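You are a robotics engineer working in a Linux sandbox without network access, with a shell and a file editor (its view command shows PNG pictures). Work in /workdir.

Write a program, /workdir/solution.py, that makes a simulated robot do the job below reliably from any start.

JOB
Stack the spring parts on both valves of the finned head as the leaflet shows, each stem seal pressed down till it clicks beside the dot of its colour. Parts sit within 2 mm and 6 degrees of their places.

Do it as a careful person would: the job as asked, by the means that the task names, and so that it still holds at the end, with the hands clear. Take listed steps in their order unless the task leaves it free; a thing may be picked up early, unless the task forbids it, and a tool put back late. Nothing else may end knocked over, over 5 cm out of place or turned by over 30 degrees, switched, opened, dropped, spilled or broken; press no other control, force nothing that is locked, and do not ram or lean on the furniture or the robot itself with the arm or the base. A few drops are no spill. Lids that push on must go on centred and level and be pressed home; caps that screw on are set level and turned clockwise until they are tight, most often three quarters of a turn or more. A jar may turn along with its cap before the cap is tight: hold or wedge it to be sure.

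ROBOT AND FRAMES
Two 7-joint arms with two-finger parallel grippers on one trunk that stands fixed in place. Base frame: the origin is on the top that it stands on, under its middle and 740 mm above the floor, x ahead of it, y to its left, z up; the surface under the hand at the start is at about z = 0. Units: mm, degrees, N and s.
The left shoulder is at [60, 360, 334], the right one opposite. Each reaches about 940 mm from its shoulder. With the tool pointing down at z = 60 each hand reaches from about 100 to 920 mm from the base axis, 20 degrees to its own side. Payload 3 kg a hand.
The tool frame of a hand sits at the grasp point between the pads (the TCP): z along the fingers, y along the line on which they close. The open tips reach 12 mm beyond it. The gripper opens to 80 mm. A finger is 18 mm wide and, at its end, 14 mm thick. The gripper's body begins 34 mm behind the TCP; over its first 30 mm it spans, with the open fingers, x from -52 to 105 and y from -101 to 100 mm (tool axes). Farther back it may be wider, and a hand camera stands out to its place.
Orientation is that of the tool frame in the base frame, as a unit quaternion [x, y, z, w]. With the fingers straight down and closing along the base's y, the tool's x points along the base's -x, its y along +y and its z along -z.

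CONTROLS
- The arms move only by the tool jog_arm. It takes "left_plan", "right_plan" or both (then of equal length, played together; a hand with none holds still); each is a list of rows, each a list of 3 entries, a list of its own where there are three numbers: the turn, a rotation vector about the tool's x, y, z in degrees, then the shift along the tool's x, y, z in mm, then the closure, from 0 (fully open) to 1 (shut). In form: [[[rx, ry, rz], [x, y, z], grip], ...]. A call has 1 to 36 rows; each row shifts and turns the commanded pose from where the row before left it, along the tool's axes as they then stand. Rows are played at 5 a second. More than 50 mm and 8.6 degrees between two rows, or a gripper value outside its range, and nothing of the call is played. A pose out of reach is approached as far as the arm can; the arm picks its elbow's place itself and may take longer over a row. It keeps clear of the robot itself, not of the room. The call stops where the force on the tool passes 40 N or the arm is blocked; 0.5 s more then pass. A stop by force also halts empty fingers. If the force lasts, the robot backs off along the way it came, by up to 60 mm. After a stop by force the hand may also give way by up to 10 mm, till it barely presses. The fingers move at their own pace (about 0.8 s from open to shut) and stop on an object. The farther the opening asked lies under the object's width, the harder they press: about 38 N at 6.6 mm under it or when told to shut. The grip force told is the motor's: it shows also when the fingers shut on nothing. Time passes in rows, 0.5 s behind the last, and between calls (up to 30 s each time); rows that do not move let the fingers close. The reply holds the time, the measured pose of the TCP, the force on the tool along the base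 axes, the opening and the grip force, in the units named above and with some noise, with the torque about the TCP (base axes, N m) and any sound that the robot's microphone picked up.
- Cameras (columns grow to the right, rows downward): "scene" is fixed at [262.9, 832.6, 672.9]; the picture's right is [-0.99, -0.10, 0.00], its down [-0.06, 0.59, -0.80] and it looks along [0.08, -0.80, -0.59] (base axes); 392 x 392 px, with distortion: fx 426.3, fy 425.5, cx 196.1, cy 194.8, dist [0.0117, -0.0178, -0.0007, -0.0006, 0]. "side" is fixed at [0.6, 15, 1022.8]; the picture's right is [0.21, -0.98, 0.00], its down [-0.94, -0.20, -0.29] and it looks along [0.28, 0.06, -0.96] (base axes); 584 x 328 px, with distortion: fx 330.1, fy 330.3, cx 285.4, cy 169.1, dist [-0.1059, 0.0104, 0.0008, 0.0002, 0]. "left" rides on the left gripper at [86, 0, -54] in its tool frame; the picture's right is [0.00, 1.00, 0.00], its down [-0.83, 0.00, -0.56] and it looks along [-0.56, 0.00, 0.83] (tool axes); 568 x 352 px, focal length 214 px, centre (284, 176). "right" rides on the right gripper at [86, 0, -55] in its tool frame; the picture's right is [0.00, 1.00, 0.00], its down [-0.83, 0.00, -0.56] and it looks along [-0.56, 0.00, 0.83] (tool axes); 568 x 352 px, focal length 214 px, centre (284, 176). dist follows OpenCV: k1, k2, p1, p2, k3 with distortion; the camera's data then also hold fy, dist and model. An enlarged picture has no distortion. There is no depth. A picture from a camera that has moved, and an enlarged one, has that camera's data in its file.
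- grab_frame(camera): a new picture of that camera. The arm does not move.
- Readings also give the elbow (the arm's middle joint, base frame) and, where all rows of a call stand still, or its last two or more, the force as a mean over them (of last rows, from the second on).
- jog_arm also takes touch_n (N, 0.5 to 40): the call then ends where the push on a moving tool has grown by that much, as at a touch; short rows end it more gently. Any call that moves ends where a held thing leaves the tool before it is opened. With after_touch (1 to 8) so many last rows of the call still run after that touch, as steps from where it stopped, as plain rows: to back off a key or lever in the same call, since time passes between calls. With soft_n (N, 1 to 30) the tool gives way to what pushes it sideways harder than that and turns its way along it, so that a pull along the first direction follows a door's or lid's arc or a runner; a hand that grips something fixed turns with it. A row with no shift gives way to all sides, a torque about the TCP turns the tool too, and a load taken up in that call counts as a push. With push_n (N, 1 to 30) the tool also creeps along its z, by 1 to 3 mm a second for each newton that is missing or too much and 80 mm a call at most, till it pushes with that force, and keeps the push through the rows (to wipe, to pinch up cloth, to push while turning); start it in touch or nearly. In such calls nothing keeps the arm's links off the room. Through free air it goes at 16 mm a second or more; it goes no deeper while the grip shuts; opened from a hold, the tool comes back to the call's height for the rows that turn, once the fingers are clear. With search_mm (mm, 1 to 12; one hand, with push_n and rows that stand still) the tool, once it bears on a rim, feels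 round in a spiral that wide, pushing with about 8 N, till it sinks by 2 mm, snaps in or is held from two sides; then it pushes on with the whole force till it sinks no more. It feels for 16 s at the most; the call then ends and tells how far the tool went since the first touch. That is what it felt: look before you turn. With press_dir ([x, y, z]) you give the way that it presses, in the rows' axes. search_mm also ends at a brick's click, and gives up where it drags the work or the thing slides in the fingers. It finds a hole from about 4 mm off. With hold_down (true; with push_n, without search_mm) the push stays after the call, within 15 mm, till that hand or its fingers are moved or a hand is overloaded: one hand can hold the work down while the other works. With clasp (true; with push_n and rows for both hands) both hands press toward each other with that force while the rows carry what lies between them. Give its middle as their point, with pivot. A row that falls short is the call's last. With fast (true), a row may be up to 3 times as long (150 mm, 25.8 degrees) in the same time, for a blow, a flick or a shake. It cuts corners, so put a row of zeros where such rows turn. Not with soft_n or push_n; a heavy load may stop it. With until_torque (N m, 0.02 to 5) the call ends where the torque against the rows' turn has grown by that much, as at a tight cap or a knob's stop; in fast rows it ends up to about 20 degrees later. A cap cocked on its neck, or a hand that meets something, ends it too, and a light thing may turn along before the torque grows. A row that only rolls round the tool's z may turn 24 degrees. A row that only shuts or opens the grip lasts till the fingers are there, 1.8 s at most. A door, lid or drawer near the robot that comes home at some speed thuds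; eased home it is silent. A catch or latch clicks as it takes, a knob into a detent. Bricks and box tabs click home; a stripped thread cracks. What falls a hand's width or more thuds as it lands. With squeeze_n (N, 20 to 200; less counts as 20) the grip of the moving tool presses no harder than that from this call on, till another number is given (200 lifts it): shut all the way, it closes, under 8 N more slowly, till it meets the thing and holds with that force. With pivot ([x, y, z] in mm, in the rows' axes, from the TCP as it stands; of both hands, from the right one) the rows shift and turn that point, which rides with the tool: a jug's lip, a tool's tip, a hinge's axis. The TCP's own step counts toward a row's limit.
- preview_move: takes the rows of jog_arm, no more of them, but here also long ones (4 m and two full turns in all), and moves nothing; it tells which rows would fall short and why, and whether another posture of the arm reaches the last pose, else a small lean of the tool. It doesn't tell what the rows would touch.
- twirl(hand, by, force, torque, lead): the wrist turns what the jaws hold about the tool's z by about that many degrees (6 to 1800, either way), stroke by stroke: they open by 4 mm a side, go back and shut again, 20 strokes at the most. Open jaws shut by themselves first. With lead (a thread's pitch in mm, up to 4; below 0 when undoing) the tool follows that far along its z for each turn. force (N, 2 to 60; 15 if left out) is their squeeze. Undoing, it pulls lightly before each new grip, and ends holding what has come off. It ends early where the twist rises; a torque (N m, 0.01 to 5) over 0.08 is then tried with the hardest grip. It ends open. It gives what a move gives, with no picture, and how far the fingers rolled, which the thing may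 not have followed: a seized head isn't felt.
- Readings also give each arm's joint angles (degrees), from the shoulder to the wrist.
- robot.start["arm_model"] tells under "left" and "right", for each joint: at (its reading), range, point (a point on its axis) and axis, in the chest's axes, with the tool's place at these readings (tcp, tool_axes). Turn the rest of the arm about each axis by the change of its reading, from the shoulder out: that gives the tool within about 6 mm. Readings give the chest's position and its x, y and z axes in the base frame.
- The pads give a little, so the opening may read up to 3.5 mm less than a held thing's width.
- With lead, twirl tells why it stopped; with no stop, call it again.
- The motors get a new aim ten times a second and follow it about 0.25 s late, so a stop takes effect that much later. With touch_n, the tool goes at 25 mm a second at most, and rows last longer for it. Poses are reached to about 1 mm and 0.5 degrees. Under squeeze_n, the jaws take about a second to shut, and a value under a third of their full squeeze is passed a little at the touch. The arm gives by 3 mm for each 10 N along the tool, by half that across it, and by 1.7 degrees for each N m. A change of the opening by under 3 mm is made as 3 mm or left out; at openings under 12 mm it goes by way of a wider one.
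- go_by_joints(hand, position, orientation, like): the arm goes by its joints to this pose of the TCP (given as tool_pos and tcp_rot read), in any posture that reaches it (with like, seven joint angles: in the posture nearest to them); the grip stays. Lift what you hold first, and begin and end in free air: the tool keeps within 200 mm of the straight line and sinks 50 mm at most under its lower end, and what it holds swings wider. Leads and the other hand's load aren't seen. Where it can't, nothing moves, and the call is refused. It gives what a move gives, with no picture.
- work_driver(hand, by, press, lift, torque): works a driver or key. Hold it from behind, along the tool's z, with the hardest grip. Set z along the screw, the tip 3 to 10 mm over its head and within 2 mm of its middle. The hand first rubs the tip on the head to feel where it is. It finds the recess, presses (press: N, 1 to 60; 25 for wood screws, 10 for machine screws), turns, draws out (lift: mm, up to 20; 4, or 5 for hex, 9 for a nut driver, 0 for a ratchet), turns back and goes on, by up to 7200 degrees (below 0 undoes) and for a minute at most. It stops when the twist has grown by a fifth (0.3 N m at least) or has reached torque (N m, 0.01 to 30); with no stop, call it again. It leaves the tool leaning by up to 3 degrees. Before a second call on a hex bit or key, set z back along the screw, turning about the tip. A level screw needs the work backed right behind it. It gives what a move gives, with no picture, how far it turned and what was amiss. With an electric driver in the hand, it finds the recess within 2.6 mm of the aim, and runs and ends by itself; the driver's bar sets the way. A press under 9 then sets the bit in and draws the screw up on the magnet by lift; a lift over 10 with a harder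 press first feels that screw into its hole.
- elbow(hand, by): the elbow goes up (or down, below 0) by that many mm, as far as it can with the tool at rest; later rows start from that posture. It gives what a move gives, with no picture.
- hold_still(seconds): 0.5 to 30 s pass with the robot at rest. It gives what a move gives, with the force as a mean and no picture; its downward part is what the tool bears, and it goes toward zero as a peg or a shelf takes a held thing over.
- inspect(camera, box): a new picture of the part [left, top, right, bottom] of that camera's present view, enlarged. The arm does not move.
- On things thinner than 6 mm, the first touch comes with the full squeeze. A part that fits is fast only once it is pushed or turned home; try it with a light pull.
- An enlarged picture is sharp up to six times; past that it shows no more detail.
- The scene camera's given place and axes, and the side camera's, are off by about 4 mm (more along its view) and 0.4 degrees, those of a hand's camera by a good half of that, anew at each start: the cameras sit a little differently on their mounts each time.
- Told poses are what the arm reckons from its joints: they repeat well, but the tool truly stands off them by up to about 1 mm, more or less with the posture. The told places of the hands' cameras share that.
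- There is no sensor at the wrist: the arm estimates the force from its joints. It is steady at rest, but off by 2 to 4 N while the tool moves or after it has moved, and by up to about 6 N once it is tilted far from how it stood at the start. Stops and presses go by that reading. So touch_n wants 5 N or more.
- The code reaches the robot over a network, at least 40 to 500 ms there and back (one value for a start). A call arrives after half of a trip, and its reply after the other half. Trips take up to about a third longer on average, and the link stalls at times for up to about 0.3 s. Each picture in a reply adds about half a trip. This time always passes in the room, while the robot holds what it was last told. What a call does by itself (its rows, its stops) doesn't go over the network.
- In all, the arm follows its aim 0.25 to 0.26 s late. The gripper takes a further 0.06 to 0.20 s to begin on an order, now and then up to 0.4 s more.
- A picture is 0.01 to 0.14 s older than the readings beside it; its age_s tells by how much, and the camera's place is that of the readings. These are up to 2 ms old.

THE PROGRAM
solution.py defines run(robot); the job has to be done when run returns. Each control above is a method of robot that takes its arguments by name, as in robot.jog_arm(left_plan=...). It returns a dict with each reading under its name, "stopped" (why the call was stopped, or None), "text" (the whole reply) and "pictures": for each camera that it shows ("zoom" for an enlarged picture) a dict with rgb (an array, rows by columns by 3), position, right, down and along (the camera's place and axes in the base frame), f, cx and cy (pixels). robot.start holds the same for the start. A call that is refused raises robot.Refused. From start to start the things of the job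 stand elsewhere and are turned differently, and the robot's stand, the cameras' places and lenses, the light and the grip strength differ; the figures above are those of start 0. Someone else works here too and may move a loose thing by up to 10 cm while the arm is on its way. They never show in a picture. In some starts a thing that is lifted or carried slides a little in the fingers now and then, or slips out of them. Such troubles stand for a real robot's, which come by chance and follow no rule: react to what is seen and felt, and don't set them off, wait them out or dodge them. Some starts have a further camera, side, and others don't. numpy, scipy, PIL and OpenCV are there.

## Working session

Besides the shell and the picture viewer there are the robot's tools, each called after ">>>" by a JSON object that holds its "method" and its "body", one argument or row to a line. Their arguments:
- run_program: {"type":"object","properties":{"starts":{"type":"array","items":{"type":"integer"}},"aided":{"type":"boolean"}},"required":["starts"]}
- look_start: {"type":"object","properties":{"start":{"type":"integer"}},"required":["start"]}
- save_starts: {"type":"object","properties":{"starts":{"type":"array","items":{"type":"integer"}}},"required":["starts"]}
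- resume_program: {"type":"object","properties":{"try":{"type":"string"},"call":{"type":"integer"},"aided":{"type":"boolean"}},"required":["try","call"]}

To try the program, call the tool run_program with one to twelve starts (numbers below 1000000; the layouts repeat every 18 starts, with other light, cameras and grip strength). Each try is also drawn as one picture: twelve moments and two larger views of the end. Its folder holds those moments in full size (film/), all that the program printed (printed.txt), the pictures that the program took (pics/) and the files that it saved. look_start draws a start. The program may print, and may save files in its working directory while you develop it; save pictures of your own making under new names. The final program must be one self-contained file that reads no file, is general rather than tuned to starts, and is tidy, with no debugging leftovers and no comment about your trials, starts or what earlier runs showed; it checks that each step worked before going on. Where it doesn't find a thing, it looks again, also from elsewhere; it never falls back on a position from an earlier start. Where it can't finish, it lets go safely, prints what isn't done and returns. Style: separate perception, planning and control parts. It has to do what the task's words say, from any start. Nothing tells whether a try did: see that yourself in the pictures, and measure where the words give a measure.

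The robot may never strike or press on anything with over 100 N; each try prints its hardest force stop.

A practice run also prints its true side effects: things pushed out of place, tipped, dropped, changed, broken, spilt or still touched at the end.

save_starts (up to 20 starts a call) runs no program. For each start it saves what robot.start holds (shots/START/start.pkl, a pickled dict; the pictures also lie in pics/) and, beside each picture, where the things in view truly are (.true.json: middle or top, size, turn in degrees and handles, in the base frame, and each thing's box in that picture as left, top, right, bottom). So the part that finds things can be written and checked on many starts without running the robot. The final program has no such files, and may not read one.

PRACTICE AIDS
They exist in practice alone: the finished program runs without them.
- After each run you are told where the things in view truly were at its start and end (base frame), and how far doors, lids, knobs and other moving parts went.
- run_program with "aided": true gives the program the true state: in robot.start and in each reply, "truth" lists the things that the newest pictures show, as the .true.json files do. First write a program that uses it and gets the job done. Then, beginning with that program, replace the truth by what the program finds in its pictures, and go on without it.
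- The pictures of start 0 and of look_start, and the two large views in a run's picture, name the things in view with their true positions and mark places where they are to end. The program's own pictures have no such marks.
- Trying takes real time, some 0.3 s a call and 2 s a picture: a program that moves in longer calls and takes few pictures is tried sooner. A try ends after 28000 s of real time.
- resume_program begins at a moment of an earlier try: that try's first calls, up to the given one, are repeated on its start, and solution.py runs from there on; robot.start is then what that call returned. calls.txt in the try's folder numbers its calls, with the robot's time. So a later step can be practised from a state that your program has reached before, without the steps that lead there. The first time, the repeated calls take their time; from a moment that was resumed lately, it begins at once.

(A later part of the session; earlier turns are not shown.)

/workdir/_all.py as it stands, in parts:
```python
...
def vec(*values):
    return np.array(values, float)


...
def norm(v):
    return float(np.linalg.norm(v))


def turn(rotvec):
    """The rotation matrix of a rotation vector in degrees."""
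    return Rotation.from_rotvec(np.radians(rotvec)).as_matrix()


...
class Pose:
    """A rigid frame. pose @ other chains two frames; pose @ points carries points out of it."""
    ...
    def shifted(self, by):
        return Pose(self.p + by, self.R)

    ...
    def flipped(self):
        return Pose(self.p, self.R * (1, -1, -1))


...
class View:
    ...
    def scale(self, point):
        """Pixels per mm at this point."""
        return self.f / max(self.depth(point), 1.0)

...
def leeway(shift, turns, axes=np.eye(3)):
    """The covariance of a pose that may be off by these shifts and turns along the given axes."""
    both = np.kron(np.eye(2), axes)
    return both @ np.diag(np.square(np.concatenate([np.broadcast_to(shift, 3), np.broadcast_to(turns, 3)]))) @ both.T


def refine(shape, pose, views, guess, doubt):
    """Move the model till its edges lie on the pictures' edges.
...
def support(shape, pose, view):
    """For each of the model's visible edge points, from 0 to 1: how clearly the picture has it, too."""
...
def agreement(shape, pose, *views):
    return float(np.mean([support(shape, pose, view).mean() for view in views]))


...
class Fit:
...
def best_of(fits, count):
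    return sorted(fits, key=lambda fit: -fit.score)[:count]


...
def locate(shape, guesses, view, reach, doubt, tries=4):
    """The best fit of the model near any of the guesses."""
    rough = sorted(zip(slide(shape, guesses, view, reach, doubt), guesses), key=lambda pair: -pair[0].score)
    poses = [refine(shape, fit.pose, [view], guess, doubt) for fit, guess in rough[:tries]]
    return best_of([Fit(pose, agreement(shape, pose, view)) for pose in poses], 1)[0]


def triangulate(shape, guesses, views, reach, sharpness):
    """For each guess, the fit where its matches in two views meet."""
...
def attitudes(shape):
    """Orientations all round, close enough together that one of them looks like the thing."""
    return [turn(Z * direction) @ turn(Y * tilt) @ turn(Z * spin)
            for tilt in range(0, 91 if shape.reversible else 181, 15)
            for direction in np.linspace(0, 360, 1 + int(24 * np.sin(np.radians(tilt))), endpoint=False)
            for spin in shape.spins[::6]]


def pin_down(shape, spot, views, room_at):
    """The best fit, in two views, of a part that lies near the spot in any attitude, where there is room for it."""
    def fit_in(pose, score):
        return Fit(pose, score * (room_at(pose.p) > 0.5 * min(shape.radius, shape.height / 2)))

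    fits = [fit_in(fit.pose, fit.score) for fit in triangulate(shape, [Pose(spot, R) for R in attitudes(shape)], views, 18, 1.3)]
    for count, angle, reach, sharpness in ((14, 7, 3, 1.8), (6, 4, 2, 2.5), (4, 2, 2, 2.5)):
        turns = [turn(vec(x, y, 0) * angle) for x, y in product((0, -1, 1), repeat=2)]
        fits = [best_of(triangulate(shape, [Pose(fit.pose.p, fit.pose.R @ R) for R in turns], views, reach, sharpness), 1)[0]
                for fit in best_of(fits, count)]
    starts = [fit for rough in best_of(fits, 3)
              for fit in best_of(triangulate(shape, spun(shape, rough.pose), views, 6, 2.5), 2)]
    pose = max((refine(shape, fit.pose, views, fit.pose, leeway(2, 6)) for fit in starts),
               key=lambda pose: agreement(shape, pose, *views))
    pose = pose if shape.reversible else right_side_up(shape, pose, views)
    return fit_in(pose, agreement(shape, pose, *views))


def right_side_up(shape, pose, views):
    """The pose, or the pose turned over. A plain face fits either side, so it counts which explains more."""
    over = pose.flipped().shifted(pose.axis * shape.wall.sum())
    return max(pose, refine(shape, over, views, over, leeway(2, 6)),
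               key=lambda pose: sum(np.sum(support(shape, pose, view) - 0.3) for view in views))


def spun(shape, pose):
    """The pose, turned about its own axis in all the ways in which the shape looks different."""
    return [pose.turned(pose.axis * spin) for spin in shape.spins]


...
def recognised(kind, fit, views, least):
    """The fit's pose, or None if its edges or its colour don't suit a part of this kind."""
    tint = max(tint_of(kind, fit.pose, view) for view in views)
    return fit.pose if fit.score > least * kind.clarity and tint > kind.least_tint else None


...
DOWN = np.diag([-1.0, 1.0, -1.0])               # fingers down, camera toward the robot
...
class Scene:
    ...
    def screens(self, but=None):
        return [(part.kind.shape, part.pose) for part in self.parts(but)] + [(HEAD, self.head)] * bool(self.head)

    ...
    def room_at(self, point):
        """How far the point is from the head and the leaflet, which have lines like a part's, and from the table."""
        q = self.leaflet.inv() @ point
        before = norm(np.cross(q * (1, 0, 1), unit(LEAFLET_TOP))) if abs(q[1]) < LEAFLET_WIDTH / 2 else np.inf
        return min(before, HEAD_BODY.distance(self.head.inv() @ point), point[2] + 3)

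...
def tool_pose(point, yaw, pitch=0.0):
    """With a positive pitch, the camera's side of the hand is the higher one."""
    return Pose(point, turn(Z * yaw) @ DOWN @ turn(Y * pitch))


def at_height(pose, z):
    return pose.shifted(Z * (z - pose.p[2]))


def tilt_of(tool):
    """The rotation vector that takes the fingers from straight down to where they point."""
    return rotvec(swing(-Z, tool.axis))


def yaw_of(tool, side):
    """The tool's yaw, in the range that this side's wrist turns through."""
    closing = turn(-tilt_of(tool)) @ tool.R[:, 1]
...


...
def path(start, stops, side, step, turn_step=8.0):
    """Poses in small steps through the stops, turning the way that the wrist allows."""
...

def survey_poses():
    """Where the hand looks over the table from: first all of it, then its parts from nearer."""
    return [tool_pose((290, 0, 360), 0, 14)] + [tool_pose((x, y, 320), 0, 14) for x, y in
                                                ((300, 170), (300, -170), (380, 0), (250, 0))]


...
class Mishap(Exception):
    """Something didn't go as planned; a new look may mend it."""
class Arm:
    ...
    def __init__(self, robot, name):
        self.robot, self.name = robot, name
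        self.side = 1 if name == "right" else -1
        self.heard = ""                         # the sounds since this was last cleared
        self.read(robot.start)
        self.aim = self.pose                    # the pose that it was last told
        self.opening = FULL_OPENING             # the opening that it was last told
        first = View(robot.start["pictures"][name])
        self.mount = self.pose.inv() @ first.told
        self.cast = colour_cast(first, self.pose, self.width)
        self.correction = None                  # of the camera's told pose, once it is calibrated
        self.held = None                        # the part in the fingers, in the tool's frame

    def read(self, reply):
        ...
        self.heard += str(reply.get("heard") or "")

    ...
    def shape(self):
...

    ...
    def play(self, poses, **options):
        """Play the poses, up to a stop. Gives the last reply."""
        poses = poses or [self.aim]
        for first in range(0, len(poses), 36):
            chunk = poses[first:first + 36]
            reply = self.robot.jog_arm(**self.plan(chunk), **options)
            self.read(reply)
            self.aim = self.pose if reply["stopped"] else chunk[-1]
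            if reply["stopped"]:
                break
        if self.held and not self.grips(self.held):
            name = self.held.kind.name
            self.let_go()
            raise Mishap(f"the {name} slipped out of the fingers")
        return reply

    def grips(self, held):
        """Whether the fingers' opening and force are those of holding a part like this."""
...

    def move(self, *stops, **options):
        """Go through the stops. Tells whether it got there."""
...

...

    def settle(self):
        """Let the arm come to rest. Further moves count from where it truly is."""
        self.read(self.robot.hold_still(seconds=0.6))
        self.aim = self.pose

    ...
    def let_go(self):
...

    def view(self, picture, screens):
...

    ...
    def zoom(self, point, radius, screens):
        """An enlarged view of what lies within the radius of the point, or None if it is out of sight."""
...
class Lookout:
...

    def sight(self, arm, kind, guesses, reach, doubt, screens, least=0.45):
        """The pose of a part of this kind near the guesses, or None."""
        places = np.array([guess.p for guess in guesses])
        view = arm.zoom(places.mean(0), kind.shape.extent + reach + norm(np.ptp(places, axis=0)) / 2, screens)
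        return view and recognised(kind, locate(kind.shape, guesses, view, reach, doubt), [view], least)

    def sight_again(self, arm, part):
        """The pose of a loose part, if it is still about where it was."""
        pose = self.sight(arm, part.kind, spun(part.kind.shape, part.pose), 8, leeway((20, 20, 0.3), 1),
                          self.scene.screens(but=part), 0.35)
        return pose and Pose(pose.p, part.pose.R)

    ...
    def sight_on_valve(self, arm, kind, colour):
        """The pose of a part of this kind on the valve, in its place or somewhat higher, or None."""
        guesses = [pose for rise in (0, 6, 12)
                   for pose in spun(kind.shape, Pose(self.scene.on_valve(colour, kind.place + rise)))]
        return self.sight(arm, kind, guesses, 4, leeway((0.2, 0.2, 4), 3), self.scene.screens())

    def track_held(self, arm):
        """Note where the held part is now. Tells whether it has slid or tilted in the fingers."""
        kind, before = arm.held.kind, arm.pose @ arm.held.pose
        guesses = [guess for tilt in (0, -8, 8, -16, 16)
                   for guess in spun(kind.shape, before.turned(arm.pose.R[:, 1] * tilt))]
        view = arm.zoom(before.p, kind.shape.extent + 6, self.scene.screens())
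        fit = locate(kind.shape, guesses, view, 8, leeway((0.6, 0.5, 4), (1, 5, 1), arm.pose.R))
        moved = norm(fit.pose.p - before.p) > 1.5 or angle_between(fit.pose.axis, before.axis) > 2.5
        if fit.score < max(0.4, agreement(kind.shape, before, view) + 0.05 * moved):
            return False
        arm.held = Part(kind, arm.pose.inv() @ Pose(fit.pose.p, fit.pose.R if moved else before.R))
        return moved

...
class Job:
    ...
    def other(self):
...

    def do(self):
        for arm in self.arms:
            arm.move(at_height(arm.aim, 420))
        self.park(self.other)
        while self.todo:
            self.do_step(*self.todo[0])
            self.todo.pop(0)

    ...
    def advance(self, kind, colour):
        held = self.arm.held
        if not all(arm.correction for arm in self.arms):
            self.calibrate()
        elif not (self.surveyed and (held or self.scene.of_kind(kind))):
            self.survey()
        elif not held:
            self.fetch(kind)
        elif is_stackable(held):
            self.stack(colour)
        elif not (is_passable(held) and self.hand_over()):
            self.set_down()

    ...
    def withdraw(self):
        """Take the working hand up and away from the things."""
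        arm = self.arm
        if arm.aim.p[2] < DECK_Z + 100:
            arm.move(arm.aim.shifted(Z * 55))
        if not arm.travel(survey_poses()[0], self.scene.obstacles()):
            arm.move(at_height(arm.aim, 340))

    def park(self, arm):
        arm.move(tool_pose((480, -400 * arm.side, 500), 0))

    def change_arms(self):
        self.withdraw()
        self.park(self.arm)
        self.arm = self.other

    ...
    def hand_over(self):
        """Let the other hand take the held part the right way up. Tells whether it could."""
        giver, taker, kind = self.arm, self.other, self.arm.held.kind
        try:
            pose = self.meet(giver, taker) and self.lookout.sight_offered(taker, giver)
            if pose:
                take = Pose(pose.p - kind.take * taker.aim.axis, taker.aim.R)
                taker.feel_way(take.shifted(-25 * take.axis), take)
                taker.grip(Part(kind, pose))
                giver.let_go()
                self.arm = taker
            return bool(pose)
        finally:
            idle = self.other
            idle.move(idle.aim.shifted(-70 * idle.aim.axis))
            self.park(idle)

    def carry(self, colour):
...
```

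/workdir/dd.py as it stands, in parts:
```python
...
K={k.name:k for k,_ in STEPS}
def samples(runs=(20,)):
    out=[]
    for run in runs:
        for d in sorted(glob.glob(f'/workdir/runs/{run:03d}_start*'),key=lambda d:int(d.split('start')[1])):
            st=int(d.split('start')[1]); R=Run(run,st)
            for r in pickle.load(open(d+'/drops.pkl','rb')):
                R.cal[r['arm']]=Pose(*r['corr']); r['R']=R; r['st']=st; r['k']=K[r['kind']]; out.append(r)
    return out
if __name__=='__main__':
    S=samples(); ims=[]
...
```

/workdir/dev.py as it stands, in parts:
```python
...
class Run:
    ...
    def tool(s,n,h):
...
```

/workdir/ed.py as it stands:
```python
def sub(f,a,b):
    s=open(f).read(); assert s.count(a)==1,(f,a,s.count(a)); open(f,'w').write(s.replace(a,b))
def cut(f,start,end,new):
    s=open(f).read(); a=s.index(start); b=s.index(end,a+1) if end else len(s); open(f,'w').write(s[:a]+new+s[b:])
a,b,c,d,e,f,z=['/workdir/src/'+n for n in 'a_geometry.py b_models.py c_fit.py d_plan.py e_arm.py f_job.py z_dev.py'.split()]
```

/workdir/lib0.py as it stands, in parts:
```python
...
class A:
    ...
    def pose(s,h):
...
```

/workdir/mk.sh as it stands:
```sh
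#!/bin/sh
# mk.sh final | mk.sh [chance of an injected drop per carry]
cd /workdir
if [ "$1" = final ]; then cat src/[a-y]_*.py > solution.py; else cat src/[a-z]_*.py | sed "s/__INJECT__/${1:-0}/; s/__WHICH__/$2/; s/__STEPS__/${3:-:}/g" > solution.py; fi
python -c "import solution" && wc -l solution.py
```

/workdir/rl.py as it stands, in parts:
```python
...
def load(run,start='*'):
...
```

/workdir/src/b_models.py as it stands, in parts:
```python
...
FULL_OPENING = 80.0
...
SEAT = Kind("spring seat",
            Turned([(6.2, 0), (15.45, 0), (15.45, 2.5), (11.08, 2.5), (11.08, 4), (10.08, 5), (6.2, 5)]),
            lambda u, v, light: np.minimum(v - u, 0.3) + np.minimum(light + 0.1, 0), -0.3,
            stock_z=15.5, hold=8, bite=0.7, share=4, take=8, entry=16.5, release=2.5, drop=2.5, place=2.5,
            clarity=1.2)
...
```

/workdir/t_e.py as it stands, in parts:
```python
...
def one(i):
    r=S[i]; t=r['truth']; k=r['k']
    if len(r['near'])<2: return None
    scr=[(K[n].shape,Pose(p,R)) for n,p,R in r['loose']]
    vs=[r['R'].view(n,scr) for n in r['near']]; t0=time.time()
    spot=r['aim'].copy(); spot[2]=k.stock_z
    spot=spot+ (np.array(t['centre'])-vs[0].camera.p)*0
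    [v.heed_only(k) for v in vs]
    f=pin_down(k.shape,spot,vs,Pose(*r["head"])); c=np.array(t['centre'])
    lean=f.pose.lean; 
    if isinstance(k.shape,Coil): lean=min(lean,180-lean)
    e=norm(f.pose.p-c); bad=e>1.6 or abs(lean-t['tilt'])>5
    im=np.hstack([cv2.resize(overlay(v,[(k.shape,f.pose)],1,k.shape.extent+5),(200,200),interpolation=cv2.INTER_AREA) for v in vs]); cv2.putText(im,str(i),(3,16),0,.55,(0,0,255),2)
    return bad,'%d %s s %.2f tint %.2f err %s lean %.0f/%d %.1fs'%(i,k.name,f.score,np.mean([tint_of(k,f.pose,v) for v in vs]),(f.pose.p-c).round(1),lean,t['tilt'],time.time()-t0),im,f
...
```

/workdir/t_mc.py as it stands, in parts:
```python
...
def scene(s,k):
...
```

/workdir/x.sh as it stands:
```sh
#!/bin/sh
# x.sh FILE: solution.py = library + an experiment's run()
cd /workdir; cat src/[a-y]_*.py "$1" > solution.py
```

```bash
cd /workdir; python - <<'EOF'
from dev import *
R=Run(33,16)
print(R.it[0][2].keys())
for n in list(range(470,495))+[505,515,516,517,518]:
    name,k,r,_=R.it[n-1]
    if 'left_tool_pos' in r and ('left_plan' in k):
        t,w=R.tool(n,'left'); print(n,name,len(k['left_plan']),t.p,'yaw %.0f'%yaw_of(t,-1),tilt_of(t),r['left_joint angles'],r['stopped'], r['text'][:0])
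    elif name=='preview_move' and n<490: print(n,list(k),r['text'][:100])
import pickle
s=pickle.load(open('shots/16/start.pkl','rb')); print([ (j['range']) for j in s['arm_model']['left']['joints']] if 'joints' in s['arm_model']['left'] else s['arm_model']['left'])
print(s['left_joint angles'],s['right_joint angles'])
print(R.it[492][2]['text'])
EOF
```

```text
dict_keys(['stopped', 'text', 'time', 'left_tool_pos', 'left_tcp_rot', 'left_contact_force', 'left_ft_torque', 'left_grip_width', 'left_gripper_force', 'left_joint angles', 'left_elbow', 'right_tool_pos', 'right_tcp_rot', 'right_contact_force', 'right_ft_torque', 'right_grip_width', 'right_gripper_force', 'right_joint angles', 'right_elbow', "left joints allow a turn about the tool's z of", 'chest position', 'chest axes', 'pics'])
471 ['right_plan'] every row is in reach
474 ['left_plan'] every row is in reach
475 jog_arm 20 [339.2  59.7 260. ] yaw -65 [-89.96   0.11   0.  ] [103.1, -86.1, -88.0, 165.5, 68.7, 3.5, -130.8] None 
478 jog_arm 2 [341.2  13.1 259.5] yaw -65 [-89.89   0.04   0.  ] [116.8, -86.9, -87.9, 153.5, 103.2, 1.8, -164.8] None 
480 jog_arm 6 [340.8   9.9 259.2] yaw -65 [-89.89   0.04   0.  ] [116.9, -79.4, -87.8, 154.3, 102.5, 8.6, -160.7] None 
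481 jog_arm 2 [340.2  10.  259.6] yaw -65 [-89.91   0.21   0.  ] [116.9, -79.4, -87.8, 154.4, 102.5, 8.6, -160.8] None 
486 ['left_plan'] every row is in reach
487 jog_arm 13 [355.5 -17.1 247.3] yaw -72 [-27.82  -0.72   0.  ] [158.9, -27.0, -103.5, 118.8, 163.6, -32.7, -191.0] None 
488 jog_arm 1 [355.5 -17.1 247.2] yaw -72 [-27.82  -0.72   0.  ] [158.9, -27.0, -103.5, 118.8, 163.6, -32.7, -191.0] None 
489 jog_arm 2 [355.5 -17.1 247.2] yaw -72 [-27.82  -0.72   0.  ] [158.9, -27.0, -103.5, 118.8, 163.6, -32.7, -191.0] None 
493 jog_arm 3 [355.6 -17.3 248.2] yaw -72 [-27.82  -0.72   0.  ] [158.8, -26.9, -103.4, 118.7, 163.6, -32.8, -191.0] None 
515 jog_arm 13 [356.  -15.7 250. ] yaw -71 [-27.79  -1.03   0.  ] [158.1, -26.6, -102.8, 118.9, 163.8, -32.8, -190.8] None 
{'at': [-0.42, -4.35, -1.43, 133.31, -0.13, 51.0, -1.79], 'range': [[-164.0, 164.0], [-99.0, 99.0], [-164.0, 164.0], [6.0, 174.0], [-164.0, 164.0], [-33.0, 179.0], [-209.0, 119.0]], 'point': [[60.0, 360.0, 0.0], [60.0, 360.0, 0.0], [36.0, 359.8, 315.1], [118.2, 362.5, 321.4], [468.5, 373.5, 144.1], [468.5, 373.5, 144.1], [556.5, 376.2, 37.1]], 'axis': [[0.0, 0.0, -1.0], [-0.0073, 1.0, 0.0], [0.0759, 0.0006, -0.9971], [-0.0323, 0.9995, -0.0019], [-0.7772, -0.0239, 0.6288], [-0.0309, 0.9995, -0.0002], [-0.0006, 0.0002, 1.0]], 'slides': [False, False, False, False, False, False, False], 'tcp': [556.6, 376.1, -62.9], 'tool_axes': [[-1.0, 0.0003, -0.0006], [0.0003, 1.0, -0.0002], [0.0006, -0.0002, -1.0]]}
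[-0.4, -4.4, -1.4, 133.3, -0.1, 51.0, -1.8] [14.6, -0.6, 4.6, 130.6, 0.0, 49.9, 19.2]
time: 641.8
left_tool_pos: [355.6, -17.3, 248.2]
left_tcp_rot: [0.569, 0.786, -0.191, 0.146]
left_contact_force: [-0.8, 1.3, 0.3]
left_ft_torque: [0.01, -0.03, -0.06]
left_grip_width: 49.3
left_gripper_force: 0.0
left_joint angles: [158.8, -26.9, -103.4, 118.7, 163.6, -32.8, -191.0]
left_elbow: [238.0, 342.8, 606.9]
left hand out of reach, approached as far as the arm can: row 1 (row 1: joint 5, 6 at its end (1 is at the shoulder); short by 30.0 mm and 0.0 degrees)
right_tool_pos: [482.2, -400.0, 498.4]
right_tcp_rot: [-0.001, 1.0, 0.004, -0.001]
right_contact_force: [-0.8, -0.9, -0.2]
right_ft_torque: [0.18, 0.02, 0.03]
right_grip_width: 37.4
right_gripper_force: 0.1
right_joint angles: [25.6, -26.9, -24.3, 118.6, -10.2, 86.3, 4.3]
right_elbow: [6.1, -423.0, 649.9]
left joints allow a turn about the tool's z of: [20.0, -310.0]
chest position: [0.1, 0.0, 334.0]
chest axes: [[1.0, 0.0, 0.0], [0.0, 1.0, 0.0], [0.0, 0.0, 1.0]]
```

```bash
cd /workdir; python - <<'EOF'
from dev import *
import re
for d in sorted(glob.glob('runs/0[23][0-9]_start*')):
    if not os.path.exists(d+'/trace.txt') or int(d[5:8])<26: continue
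    T=open(d+'/trace.txt').read()
    hs=[int(x) for x in re.findall(r' handed #(\d+)',T)]
    if not hs: continue
    it=pickle.load(open(d+'/log.pkl','rb'))
    sl=re.findall(r'HANDOVER #\d+ .*slant (\d+)',T)
    for n,s in zip(hs,sl):
        r=it[n-1][2]
        nxt=[i for i in it[n:n+12] if i[0]=='jog_arm']
        h=[k for k in nxt[0][1] if k.endswith('plan')][0][:-5] if nxt else 'left'; o='left' if h=='right' else 'right'
        f=lambda x:np.round(x).astype(int)
        print(d[5:],s,h,f(r[h+'_joint angles']),'->',f(nxt[0][2][h+'_joint angles']),'| parked',f(r[o+'_joint angles']),f(r[o+'_tool_pos']))
EOF
```

```text
027_start7 180 left [ 115  -98 -100  168   12  -13  -89] -> [ 120   20  -50  135   28   35 -162] | parked [ 70 -48 -48 116 -34  98  27] [ 478 -400  502]
028_start11 90 left [104 -34 -57 162  32   5 -78] -> [103 -19 -53 158  12  12 -98] | parked [  1 -25  -5 119  -2  85  -4] [ 480 -401  498]
028_start11 180 right [ 38  -6  -8 161 117  78 -43] -> [ 26  -2  28 156   7  25 -73] | parked [-48 -30  32 118  16  88 -20] [480 400 501]
028_start4 180 left [ 116  -68  -87  156  102   19 -156] -> [ 35  -2  30 156  -4  26  99] | parked [-89  89  73 174 -23   5  30] [345 -95 269]
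029_start1 92 left [106 -37 -62 163  15   4 -65] -> [ 124   -3  -57  156   -7   26 -137] | parked [-22 -25  14 119   6  86 -11] [ 480 -399  502]
029_start11 90 left [107 -39 -68 164  -3   3 -52] -> [ 156  -28 -108  140  -44   40 -128] | parked [-18 -24  10 118   4  86  -9] [ 482 -400  500]
029_start3 178 left [ 114  -97 -101  168    9  -13  -87] -> [ 92  20 -33 128  15  36  78] | parked [ 11 -26 -13 120  -5  85   0] [ 478 -401  499]
029_start3 180 left [  60   -6  -31  161  116   76 -135] -> [ 52  11  10 138  -7  32  97] | parked [  7 -25 -10 119  -4  86  -2] [ 480 -400  500]
029_start4 89 left [104 -34 -56 162  31   6 -77] -> [ 66   3  -7 149   6  28  83] | parked [  3 -25  -7 119  -3  86  -2] [ 479 -400  501]
029_start8 91 left [ 98 -29 -49 160  50   9 -91] -> [ 89 -23 -39 162  32  12 -98] | parked [-128   36  139  118  -23   91   16] [ 480 -401  500]
030_start0 89 right [  55  -19   -6  156   77   27 -109] -> [  54   -4   22  155    2   28 -136] | parked [-10 -25   4 119   2  86  -7] [478 401 502]
030_start0 90 right [  64  -20  -15  156   73   24 -106] -> [  60   -3    7  155    0   28 -143] | parked [-132   34  141  118  -20   90   14] [479 401 501]
030_start0 90 right [ 94 -27 -44 158  57  12 -96] -> [  85   -4  -19  154   -3   29 -141] | parked [-130   35  140  117  -22   90   15] [482 399 502]
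030_start4 90 right [  64  -20  -15  156   75   24 -107] -> [ 47  -6  18 158   5  28 -60] | parked [ -6 -24   0 119   0  86  -5] [480 400 500]
030_start6 86 left [-64  76  94 156 -81  34   1] -> [-21  63  85 132 -72  69 -74] | parked [-133   34  141  118  -20   90   14] [ 481 -400  499]
030_start6 90 right [-72  41 108 163 -19   4 -41] -> [-43  13  94 151 -24  32 -78] | parked [-38 -28  25 119  12  86 -17] [481 402 499]
031_start13 172 left [ 118  -80  -88  154  105    8 -163] -> [ 127  -37  -69  147  143   -5 -159] | parked [ 13 -25 -14 119  -6  86   0] [ 482 -398  501]
032_start14 174 left [  82   -9  -52  160  116   72 -135] -> [  80  -25  -36  162  112   34 -142] | parked [ 15 -26 -16 119  -7  86   1] [ 480 -400  501]
032_start14 180 right [ 60  -6 -30 161 117  76 -45] -> [  54  -19   17  158   19   31 -126] | parked [  8 -25 -11 119  -5  86  -1] [479 402 499]
033_start11 172 left [  25   -5    5  161  118   79 -133] -> [  20   10   31  142   -9   30 -152] | parked [ -4 -24  -1 119   0  85  -5] [ 482 -400  501]
033_start16 180 left [ 117  -79  -88  154  102    9 -161] -> [ 159  -27 -104  119  164  -33 -191] | parked [ 26 -27 -24 119 -10  86   4] [ 482 -400  499]
033_start5 81 right [  62  -19  -13  156   76   25 -108] -> [ 46  -2   6 152  -5  30 -93] | parked [-24 -25  15 119   6  86 -12] [480 401 500]
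```

```bash
cd /workdir; cat > /tmp/x1.py <<'EOF'
def run(robot):
    g=survey_poses()[0]
    def show(r,h): print(r['time'],r[h+'_tool_pos'],r[h+'_tcp_rot'],r[h+'_joint angles'],r[h+'_grip_width'],r['stopped'])
    show(robot.start,'left')
    r=robot.go_by_joints(hand='left',position=g.p.tolist(),orientation=Rotation.from_matrix(g.R).as_quat().tolist(),like=[-0.4, -4.4, -1.4, 133.3, -0.1, 51.0, -1.8])
    show(r,'left'); print(r['text'][:900])
    g=tool_pose((480,-400,500),0)
    for i in range(2):
        r=robot.go_by_joints(hand='right',position=g.p.tolist(),orientation=Rotation.from_matrix(g.R).as_quat().tolist(),like=[14.6, -0.6, 4.6, 130.6, 0.0, 49.9, 19.2])
        show(r,'right')
EOF
./x.sh /tmp/x1.py; sed -n 484,490p runs/033_start16/calls.txt | cut -c1-100
```

```text
484 631.5 s jog_arm
485 635.3 s jog_arm
486 635.5 s preview_move
487 638.6 s jog_arm
488 639.5 s jog_arm
489 640.7 s jog_arm
490 640.8 s preview_move
```

>>> {"method": "resume_program", "body": {
  "try": "033_start16",
  "call": 485
}}

```text
start 16: the program ran to its end; ended at 645 s after 3 calls; force stops 0; side effects: exhaust retainer is still touched; picture: runs/034_start16/film.png
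truly, at the start (base frame, mm): finned head middle [335.0, -38.0, 54.0], turned -170.0 degrees; spring seat middle [278.0, 148.0, 16.0], turned -80.0 degrees; inner spring middle [275.0, -236.0, 23.0], turned -69.0 degrees; outer spring middle [300.0, -301.0, 25.0], turned -69.0 degrees; spring retainer middle [258.0, 256.0, 16.0], turned -80.0 degrees; spring seat middle [333.0, 158.0, 16.0], turned -80.0 degrees; inner spring middle [327.0, -215.0, 23.0], turned -69.0 degrees; outer spring middle [352.0, -280.0, 25.0], turned -69.0 degrees; spring retainer middle [313.0, 266.0, 16.0], turned -80.0 degrees; green stem seal middle [268.0, 202.0, 11.0], turned -80.0 degrees; red stem seal middle [323.0, 212.0, 11.0], turned -80.0 degrees; spring leaflet middle [572.0, 51.0, 133.0], turned -89.0 degrees; spring tray middle [313.0, -258.0, 8.0], turned -69.0 degrees; seal tray middle [296.0, 207.0, 9.0], turned -80.0 degrees
truly, at the end (base frame, mm): finned head middle [335.0, -38.0, 54.0], turned -170.0 degrees; spring seat middle [306.0, -43.0, 61.0], turned -79.0 degrees; inner spring middle [364.0, -33.0, 81.0], turned -38.0 degrees; outer spring middle [363.0, -33.0, 81.0], turned -68.0 degrees; spring retainer middle [306.0, -43.0, 99.0], turned -104.0 degrees; spring seat middle [363.0, -33.0, 61.0], turned -79.0 degrees; inner spring middle [306.0, -43.0, 81.0], turned -38.0 degrees; outer spring middle [306.0, -43.0, 81.0], turned -8.0 degrees; spring retainer middle [287.0, 0.0, 349.0], turned -19.0 degrees; green stem seal middle [363.0, -33.0, 71.0], turned -81.0 degrees; red stem seal middle [306.0, -43.0, 71.0], turned -80.0 degrees; spring leaflet middle [572.0, 51.0, 133.0], turned -89.0 degrees; seal tray middle [295.0, 207.0, 9.0], turned -80.0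 degrees; spring tray middle [313.0, -258.0, 8.0], turned -68.0 degrees
635.3 [340.2, 10.4, 259.4] [0.38, 0.597, -0.596, 0.379] [116.8, -79.2, -87.8, 154.4, 102.5, 8.7, -160.7] 27.4 None
642.8 [289.7, 0.1, 360.2] [0.003, 0.992, 0.0, -0.123] [11.1, -21.7, 37.3, 130.9, 23.4, 78.3, 37.9] 27.4 None
time: 642.8
left_tool_pos: [289.7, 0.1, 360.2]
left_tcp_rot: [0.003, 0.992, 0.0, -0.123]
left_contact_force: [-1.0, 2.0, 0.1]
left_ft_torque: [-0.18, -0.02, -0.08]
left_grip_width: 27.4
left_gripper_force: 29.4
left_joint angles: [11.1, -21.7, 37.3, 130.9, 23.4, 78.3, 37.9]
left_elbow: [-5.0, 322.0, 652.0]
right_tool_pos: [482.0, -400.2, 498.4]
right_tcp_rot: [-0.001, 1.0, 0.004, -0.001]
right_contact_force: [-1.0, -0.5, 0.0]
right_ft_torque: [0.1, -0.11, -0.01]
right_grip_width: 37.4
right_gripper_force: 0.0
right_joint angles: [25.6, -26.9, -24.3, 118.6, -10.2, 86.3, 4.3]
right_elbow: [5.9, -423.1, 649.9]
chest position: [0.1, 0.0, 334.0]
chest axes: [[1.0, 0.0, 0.0], [0.0, 1.0, 0.0], [0.0, 0.0, 1.0]]
644.6 [480.1, -399.7, 500.5] [-0.002, 1.0, 0.001, 0.002] [-8.4, -24.5, 2.3, 119.1, 1.1, 85.3, -6.6] 37.4 None
645.4 [480.0, -399.7, 500.5] [-0.002, 1.0, 0.001, 0.002] [-8.3, -24.6, 2.3, 119.1, 1.1, 85.2, -6.6] 37.4 None
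```

```bash
cd /workdir; cat > /tmp/e.py <<'EOF'
from ed import *
sub(e,'''        self.opening = FULL_OPENING             # the opening that it was last told
''','''        self.opening = FULL_OPENING             # the opening that it was last told
        self.posture = list(robot.start[f"{name}_joint angles"])
''')
sub(e,'''    def settle(self):''','''    def unwind(self, goal):
        """Go by the joints to a pose high in free air, into a posture that is far from their ends."""
        self.read(self.robot.go_by_joints(hand=self.name, position=goal.p.tolist(), like=self.posture,
                                          orientation=Rotation.from_matrix(goal.R).as_quat().tolist()))
        self.aim = self.pose
        self.check_hold()
        if norm(self.pose.p - goal.p) > 20:
            raise Mishap(f"the {self.name} arm is stuck")

    def park(self):
        """Take the hand out of the other one's way, unless it is there."""
        goal = parking_pose(self.side)
        if norm(self.pose.p - goal.p) > 20:
            self.move(goal)
            self.unwind(goal)

    def settle(self):''')
sub(e,'''        if self.held and not self.grips(self.held):
            name = self.held.kind.name
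            self.let_go()
            raise Mishap(f"the {name} slipped out of the fingers")
        return reply
''','''        self.check_hold()
        return reply

    def check_hold(self):
        if self.held and not self.grips(self.held):
            name = self.held.kind.name
            self.let_go()
            raise Mishap(f"the {name} slipped out of the fingers")
''')
sub(d,'''def survey_poses():''','''def parking_pose(side):
    return tool_pose((480, -400 * side, 500), 0)


def survey_poses():''')
sub(f,'''        self.park(self.other)
        while self.todo:''','''        while self.todo:''')
sub(f,'''        held = self.arm.held
        if not all(''','''        held = self.arm.held
        self.other.park()
        if not all(''')
sub(f,'''            arm.move(at_height(arm.aim, 340))

    def park(self, arm):
        arm.move(tool_pose((480, -400 * arm.side, 500), 0))
''','''            arm.move(at_height(arm.aim, 340))
            arm.unwind(survey_poses()[0])
''')
sub(f,"        self.park(self.arm)\n","        self.arm.park()\n")
sub(f,"            self.park(idle)\n","            idle.park()\n            self.arm.unwind(survey_poses()[0])\n")
EOF
python /tmp/e.py; grep -E "passed its" -B6 -A3 runs/033_start9/trace.txt | sed 's/  */ /g; s/spring //; s/stem //' | cut -c1-150
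```

```text
 shut #199 14.3 32.2
 carry yaw -30 w 14.3 inhand [-0.41 -0. 8.54]
 #204 head OK s 0.88 [171.54 -98.51 58.02] -165.42 px 2.7
 #205 held s 0.70 [0.27 0.19 7.37] tilt [ 0.2 -0.58] kept [0.27 0.19 7.37]
 #209 right {'touch_n': 14} [200.0, -91.4, 112.6] F [-0.2, 1.8, 2.8] w 14.3 31.9 the force on the tool changed by as much as was asked; the c
 #210 right {'touch_n': 14} [199.7, -91.2, 112.1] F [-0.6, 0.2, 1.3] w 14.3 32.4 the force on the tool changed by as much as was asked; the c
 #211 right {'push_n': 25} [199.2, -91.7, 78.5] F [0.7, 0.3, -1.0] w 13.9 31.5 snap the force on the tool passed its limit at 40 N (the readings
 #212 right {} [199.3, -91.7, 78.4] F [-0.6, 0.1, 1.8] w 17.1 0.0 the force on the tool passed its limit at 40 N (the readings
 #215 head OK s 0.89 [171.61 -98.73 58.01] -165.60 px 2.7
 #216 fit green seal OK s 0.68 t 1.31 [199.64 -91.52 71.18] lean 0.5 px 7.6
STEP inner red #216 t [298.2]
```

```bash
cd /workdir; cat > t_side.py <<'EOF'
from dd import *
import re
cv2.setNumThreads(1)
# (kind, views, pose, label)
def collect():
    out=[]
    inv={(33,2):(462,467,487),(33,5):(534,539,559),(33,11):(547,573)}
    for run in (31,32,33):
        for d in sorted(glob.glob(f'runs/{run:03d}_start*')):
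            st=int(d.split('start')[1]); R=Run(run,st); L=open(d+'/trace.txt').read()
            seen=set()
            for m in re.finditer(r'#(\d+) (fit|PIN) (spring seat|spring retainer|\w+ stem seal) OK s ([\d.]+)',L):
                n=int(m[1]); k=K[m[3]]; f=[f for f in R.fits if f[0]==n and f[1]==k.name][-1]; pose=Pose(f[2],f[3])
                key=(k.name,m[2],tuple((pose.p//3).astype(int)))
                if key in seen or (k is SEAT and float(m[4])<0.5) or pose.p[2]<0: continue
                if m[2]=='fit' and not(90>pose.p[2]>55 or pose.p[2]>95 and pose.p[2]<110) : continue
                seen.add(key)
                ns=[n] if m[2]=='fit' else sorted(c for c in R.fs if c<=n)[-2:]
                if n in inv.get((run,st),()): pose=pose.flipped().shifted(pose.axis*k.shape.wall.sum())
                vs=[R.view(c) for c in ns]
                out.append((f'{run}/{st}#{n} {m[2]}',k,vs,pose))
            for m in re.finditer(r'STEP ([\w ]+) (red|green) #(\d+)|#(\d+) held s ([\d.]+) \[(.*?)\] tilt \[(.*?)\]',L):
                if m[1]: k=K[m[1]]; continue
                if k.shape.reversible: continue
                n=int(m[4]); v=R.view(n); p=vec(*map(float,m[6].split())); t=vec(*map(float,m[7].split()),0)
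                pose=v.tool@Pose(p,turn(t)@DOWN)
                if (run,st,n) in ((33,2,478),(33,5,550),(33,11,564)): pose=pose.flipped().shifted(pose.axis*k.shape.wall.sum())
                out.append((f'{run}/{st}#{n} held',k,[v],pose))
    return out
def stats(shape,pose,views):
    s=np.concatenate([support(shape,pose,v) for v in views])
    return s.mean(),(s-0.3).sum(),(s-0.15).sum()
if __name__=='__main__':
    res={}
    for name,k,vs,pose in collect():
        sh=k.shape
        dd=leeway(2,6) if len(vs)==2 else leeway(1,2)
        a=refine(sh,pose,vs,pose,dd); o=pose.flipped().shifted(pose.axis*sh.wall.sum()); b=refine(sh,o,vs,o,dd)
        A,B=stats(sh,a,vs),stats(sh,b,vs)
        res.setdefault((k.name.split()[-1],name.split()[-1],pose.lean>90),[]).append((name,A,B))
    for key,v in sorted(res.items()):
        D=np.array([np.subtract(A,B) for _,A,B in v]); print(key,len(v),'min diff',D.min(0),'median',np.median(D,0),'min true mean %.2f'%min(A[0] for _,A,B in v),'max false %.2f'%max(B[0] for _,A,B in v),v[D[:,1].argmin()][0])
EOF
python t_side.py
```

```text
('retainer', 'PIN', False) 9 min diff [  0.38 182.42 124.52] median [  0.41 201.47 144.17] min true mean 0.58 max false 0.26 33/15#464 PIN
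('retainer', 'PIN', True) 5 min diff [-0.12  7.75 65.8 ] median [  0.02  73.78 129.58] min true mean 0.45 max false 0.57 33/2#462 PIN
('retainer', 'fit', False) 9 min diff [ 0.04 24.21 -3.84] median [  0.49 110.13  81.33] min true mean 0.25 max false 0.26 33/11#552 fit
('retainer', 'fit', True) 3 min diff [-0.04 39.33 68.13] median [ 0.04 62.99 91.34] min true mean 0.54 max false 0.58 33/5#559 fit
('retainer', 'held', False) 8 min diff [ 0.48 82.01 53.51] median [ 0.53 87.68 60.15] min true mean 0.69 max false 0.27 33/9#530 held
('retainer', 'held', True) 3 min diff [  0.18  89.   118.1 ] median [  0.23  91.79 120.44] min true mean 0.60 max false 0.47 33/5#550 held
('seal', 'fit', False) 12 min diff [ 0.11 26.71 32.56] median [ 0.15 36.23 42.31] min true mean 0.47 max false 0.40 33/5#191 fit
('seal', 'held', False) 13 min diff [ 0.29 38.54 38.24] median [ 0.44 62.44 62.59] min true mean 0.46 max false 0.27 33/15#174 held
('seat', 'PIN', False) 42 min diff [  0.09 108.67 147.37] median [  0.17 165.07 204.15] min true mean 0.57 max false 0.65 32/10#126 PIN
('seat', 'PIN', True) 4 min diff [ 0.3  88.66 49.51] median [  0.36 103.04  63.9 ] min true mean 0.61 max false 0.34 32/14#262 PIN
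('seat', 'fit', False) 37 min diff [ 0.04 41.55 61.05] median [ 0.09 65.32 84.82] min true mean 0.56 max false 0.64 33/11#133 fit
('seat', 'fit', True) 1 min diff [ 0.33 42.59 23.24] median [ 0.33 42.59 23.24] min true mean 0.69 max false 0.36 31/13#119 fit
('seat', 'held', False) 37 min diff [ 0.15 68.6  85.7 ] median [ 0.21 79.19 96.22] min true mean 0.66 max false 0.65 33/11#124 held
```

```bash
cd /workdir; cat > t_side2.py <<'EOF'
from dd import *
import re
cv2.setNumThreads(1)
res={}
for run in (19,30,32,33):
    for d in sorted(glob.glob(f'runs/{run:03d}_start*')):
        st=int(d.split('start')[1]); R=Run(run,st); L=open(d+'/trace.txt').read(); seen=set()
        for m in re.finditer(r'#(\d+) fit (spring seat|spring retainer|\w+ stem seal) OK s ([\d.]+)',L):
            n=int(m[1]); k=K[m[2]]; f=[f for f in R.fits if f[0]==n and f[1]==k.name][-1]; pose=Pose(f[2],f[3]); sh=k.shape
            v=R.view(n); typ='offered' if pose.p[2]>200 else 'valve' if pose.p[2]>55 else 'far' if v.scale(pose.p)<5 else 'near'
            key=(k.name,typ,tuple((pose.p//5).astype(int)))
            if key in seen: continue
            seen.add(key)
            o=pose.flipped().shifted(pose.axis*sh.wall.sum()); b=refine(sh,o,[v],o,leeway(2,6))
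            A,B=[(support(sh,p,v)-0.2).sum() for p in (pose,b)]
            res.setdefault((k.name.split()[-1],typ),[]).append((A-B,f'{run}/{st}#{n}'))
for key,v in sorted(res.items()):
    v.sort(); print(key,len(v),[(round(a),b) for a,b in v[:6]],'median %.0f'%v[len(v)//2][0])
EOF
python t_side2.py
```

```text
('retainer', 'far') 63 [(-9, '19/8#14'), (-2, '19/13#15'), (-1, '19/20#27'), (6, '19/10#15'), (7, '19/12#14'), (8, '19/13#14')] median 83
('retainer', 'near') 57 [(-109, '33/2#467'), (-77, '33/5#539'), (70, '33/11#510'), (70, '30/12#494'), (73, '33/15#469'), (73, '33/11#371')] median 94
('retainer', 'offered') 2 [(104, '33/16#477'), (108, '33/11#469')] median 108
('retainer', 'valve') 46 [(-119, '33/2#487'), (-85, '33/11#573'), (-60, '33/5#559'), (1, '33/11#552'), (72, '30/12#539'), (80, '33/2#420')] median 94
('seal', 'far') 62 [(-44, '19/20#29'), (-35, '19/11#17'), (-29, '19/0#17'), (-22, '19/10#16'), (-19, '19/8#16'), (-18, '19/10#17')] median 56
('seal', 'near') 48 [(52, '19/10#89'), (54, '19/10#113'), (56, '19/8#89'), (58, '30/6#139'), (58, '19/14#114'), (59, '33/9#192')] median 66
('seal', 'valve') 48 [(28, '33/5#191'), (30, '30/0#191'), (31, '30/9#217'), (31, '30/0#161'), (32, '19/0#136'), (32, '33/5#163')] median 37
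('seat', 'far') 60 [(-47, '19/8#12'), (-31, '19/10#13'), (-25, '19/9#16'), (-24, '19/10#12'), (-22, '19/15#12'), (-21, '19/8#13')] median 92
('seat', 'near') 72 [(23, '32/14#267'), (39, '32/14#189'), (40, '32/14#219'), (73, '33/11#88'), (82, '32/8#241'), (83, '19/8#66')] median 104
('seat', 'offered') 2 [(96, '32/14#280'), (99, '32/14#232')] median 99
('seat', 'valve') 62 [(48, '32/8#216'), (54, '33/11#133'), (57, '19/11#61'), (59, '19/11#84'), (60, '19/10#61'), (62, '19/0#61')] median 81
```

```bash
cd /workdir; cat > /tmp/e.py <<'EOF'
from ed import *
cut(c,"def pin_down(","def spun(",'''def pin_down(shape, spot, views, room_at):
    """The best fit, in two views, of a part that lies near the spot in any attitude, where there is room for it."""
    def possible(fit):
        return Fit(fit.pose, fit.score * (room_at(fit.pose.p) > 0.5 * min(shape.radius, shape.height / 2)))

    fits = map(possible, triangulate(shape, [Pose(spot, R) for R in attitudes(shape)], views, 18, 1.3))
    for count, angle, reach, sharpness in ((14, 7, 3, 1.8), (6, 4, 2, 2.5), (4, 2, 2, 2.5)):
        turns = [turn(vec(x, y, 0) * angle) for x, y in product((0, -1, 1), repeat=2)]
        fits = [best_of(triangulate(shape, [Pose(fit.pose.p, fit.pose.R @ R) for R in turns], views, reach, sharpness), 1)[0]
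                for fit in best_of(fits, count)]
    starts = [fit for rough in best_of(fits, 3)
              for fit in best_of(triangulate(shape, spun(shape, rough.pose), views, 6, 2.5), 2)]
    pose = max((refine(shape, fit.pose, views, fit.pose, leeway(2, 6)) for fit in starts),
               key=lambda pose: agreement(shape, pose, *views))
    return possible(right_side_up(shape, pose, views))


def right_side_up(shape, pose, views):
    """The fit at the pose, or turned over. A plain face fits either side, so it counts which explains more."""
    if not shape.reversible:
        over = pose.flipped().shifted(pose.axis * shape.wall.sum())
        pose = max(pose, refine(shape, over, views, over, leeway(2, 6)),
                   key=lambda pose: sum(np.sum(support(shape, pose, view) - 0.2) for view in views))
    return Fit(pose, agreement(shape, pose, *views))


''')
cut(f,"    def sight(self, arm","    def sight_again",'''    def sight(self, arm, kind, guesses, reach, doubt, screens, least=0.45, either_way_up=False):
        """The pose of a part of this kind near the guesses, or None."""
        places = np.array([guess.p for guess in guesses])
        view = arm.zoom(places.mean(0), kind.shape.extent + reach + norm(np.ptp(places, axis=0)) / 2, screens)
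        if not view:
            return None
        fit = locate(kind.shape, guesses, view, reach, doubt)
        return recognised(kind, right_side_up(kind.shape, fit.pose, [view]) if either_way_up else fit, [view], least)

''')
sub(f,"leeway((0.2, 0.2, 4), 3), self.scene.screens())","leeway((0.2, 0.2, 4), 3), self.scene.screens(), either_way_up=True)")
sub(f,'''Tells whether it has slid or tilted in the fingers."""''','''Tells whether it sits otherwise than was thought."""''')
sub(f,'''arm.pose.R))
        moved =''','''arm.pose.R))
        fit = right_side_up(kind.shape, fit.pose, [view])
        moved =''')
EOF
python /tmp/e.py; sed -i 's/Pose(\*r\["head"\]))/lambda p:50)/' t_e.py; time python t_e.py 2>&1 | tail -12
```

```text
BAD 20 inner spring s 0.60 tint 0.42 err [-0.5  1.6 -0.3] lean 2/0 5.2s
BAD 27 inner spring s 0.50 tint 0.46 err [-0.6  0.5  1.4] lean 83/81 6.2s
BAD 34 spring retainer s 0.66 tint 0.26 err [0.7 0.5 1.8] lean 8/8 4.2s
BAD 47 red stem seal s 0.55 tint 0.80 err [1.  0.8 1. ] lean 89/90 2.9s
BAD 50 spring retainer s 0.53 tint 0.20 err [ 2.3  0.5 -0.5] lean 1/0 3.9s
BAD 55 inner spring s 0.42 tint 0.33 err [-0.5  1.8 -1.3] lean 84/90 4.8s
6 bad of 60 least good score 0.4173114491583366
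real	2m24.195s
user	4m27.072s
sys	0m0.283s
```

```bash
cd /workdir; ./mk.sh 1 retainer
```

```text
1955 solution.py
```

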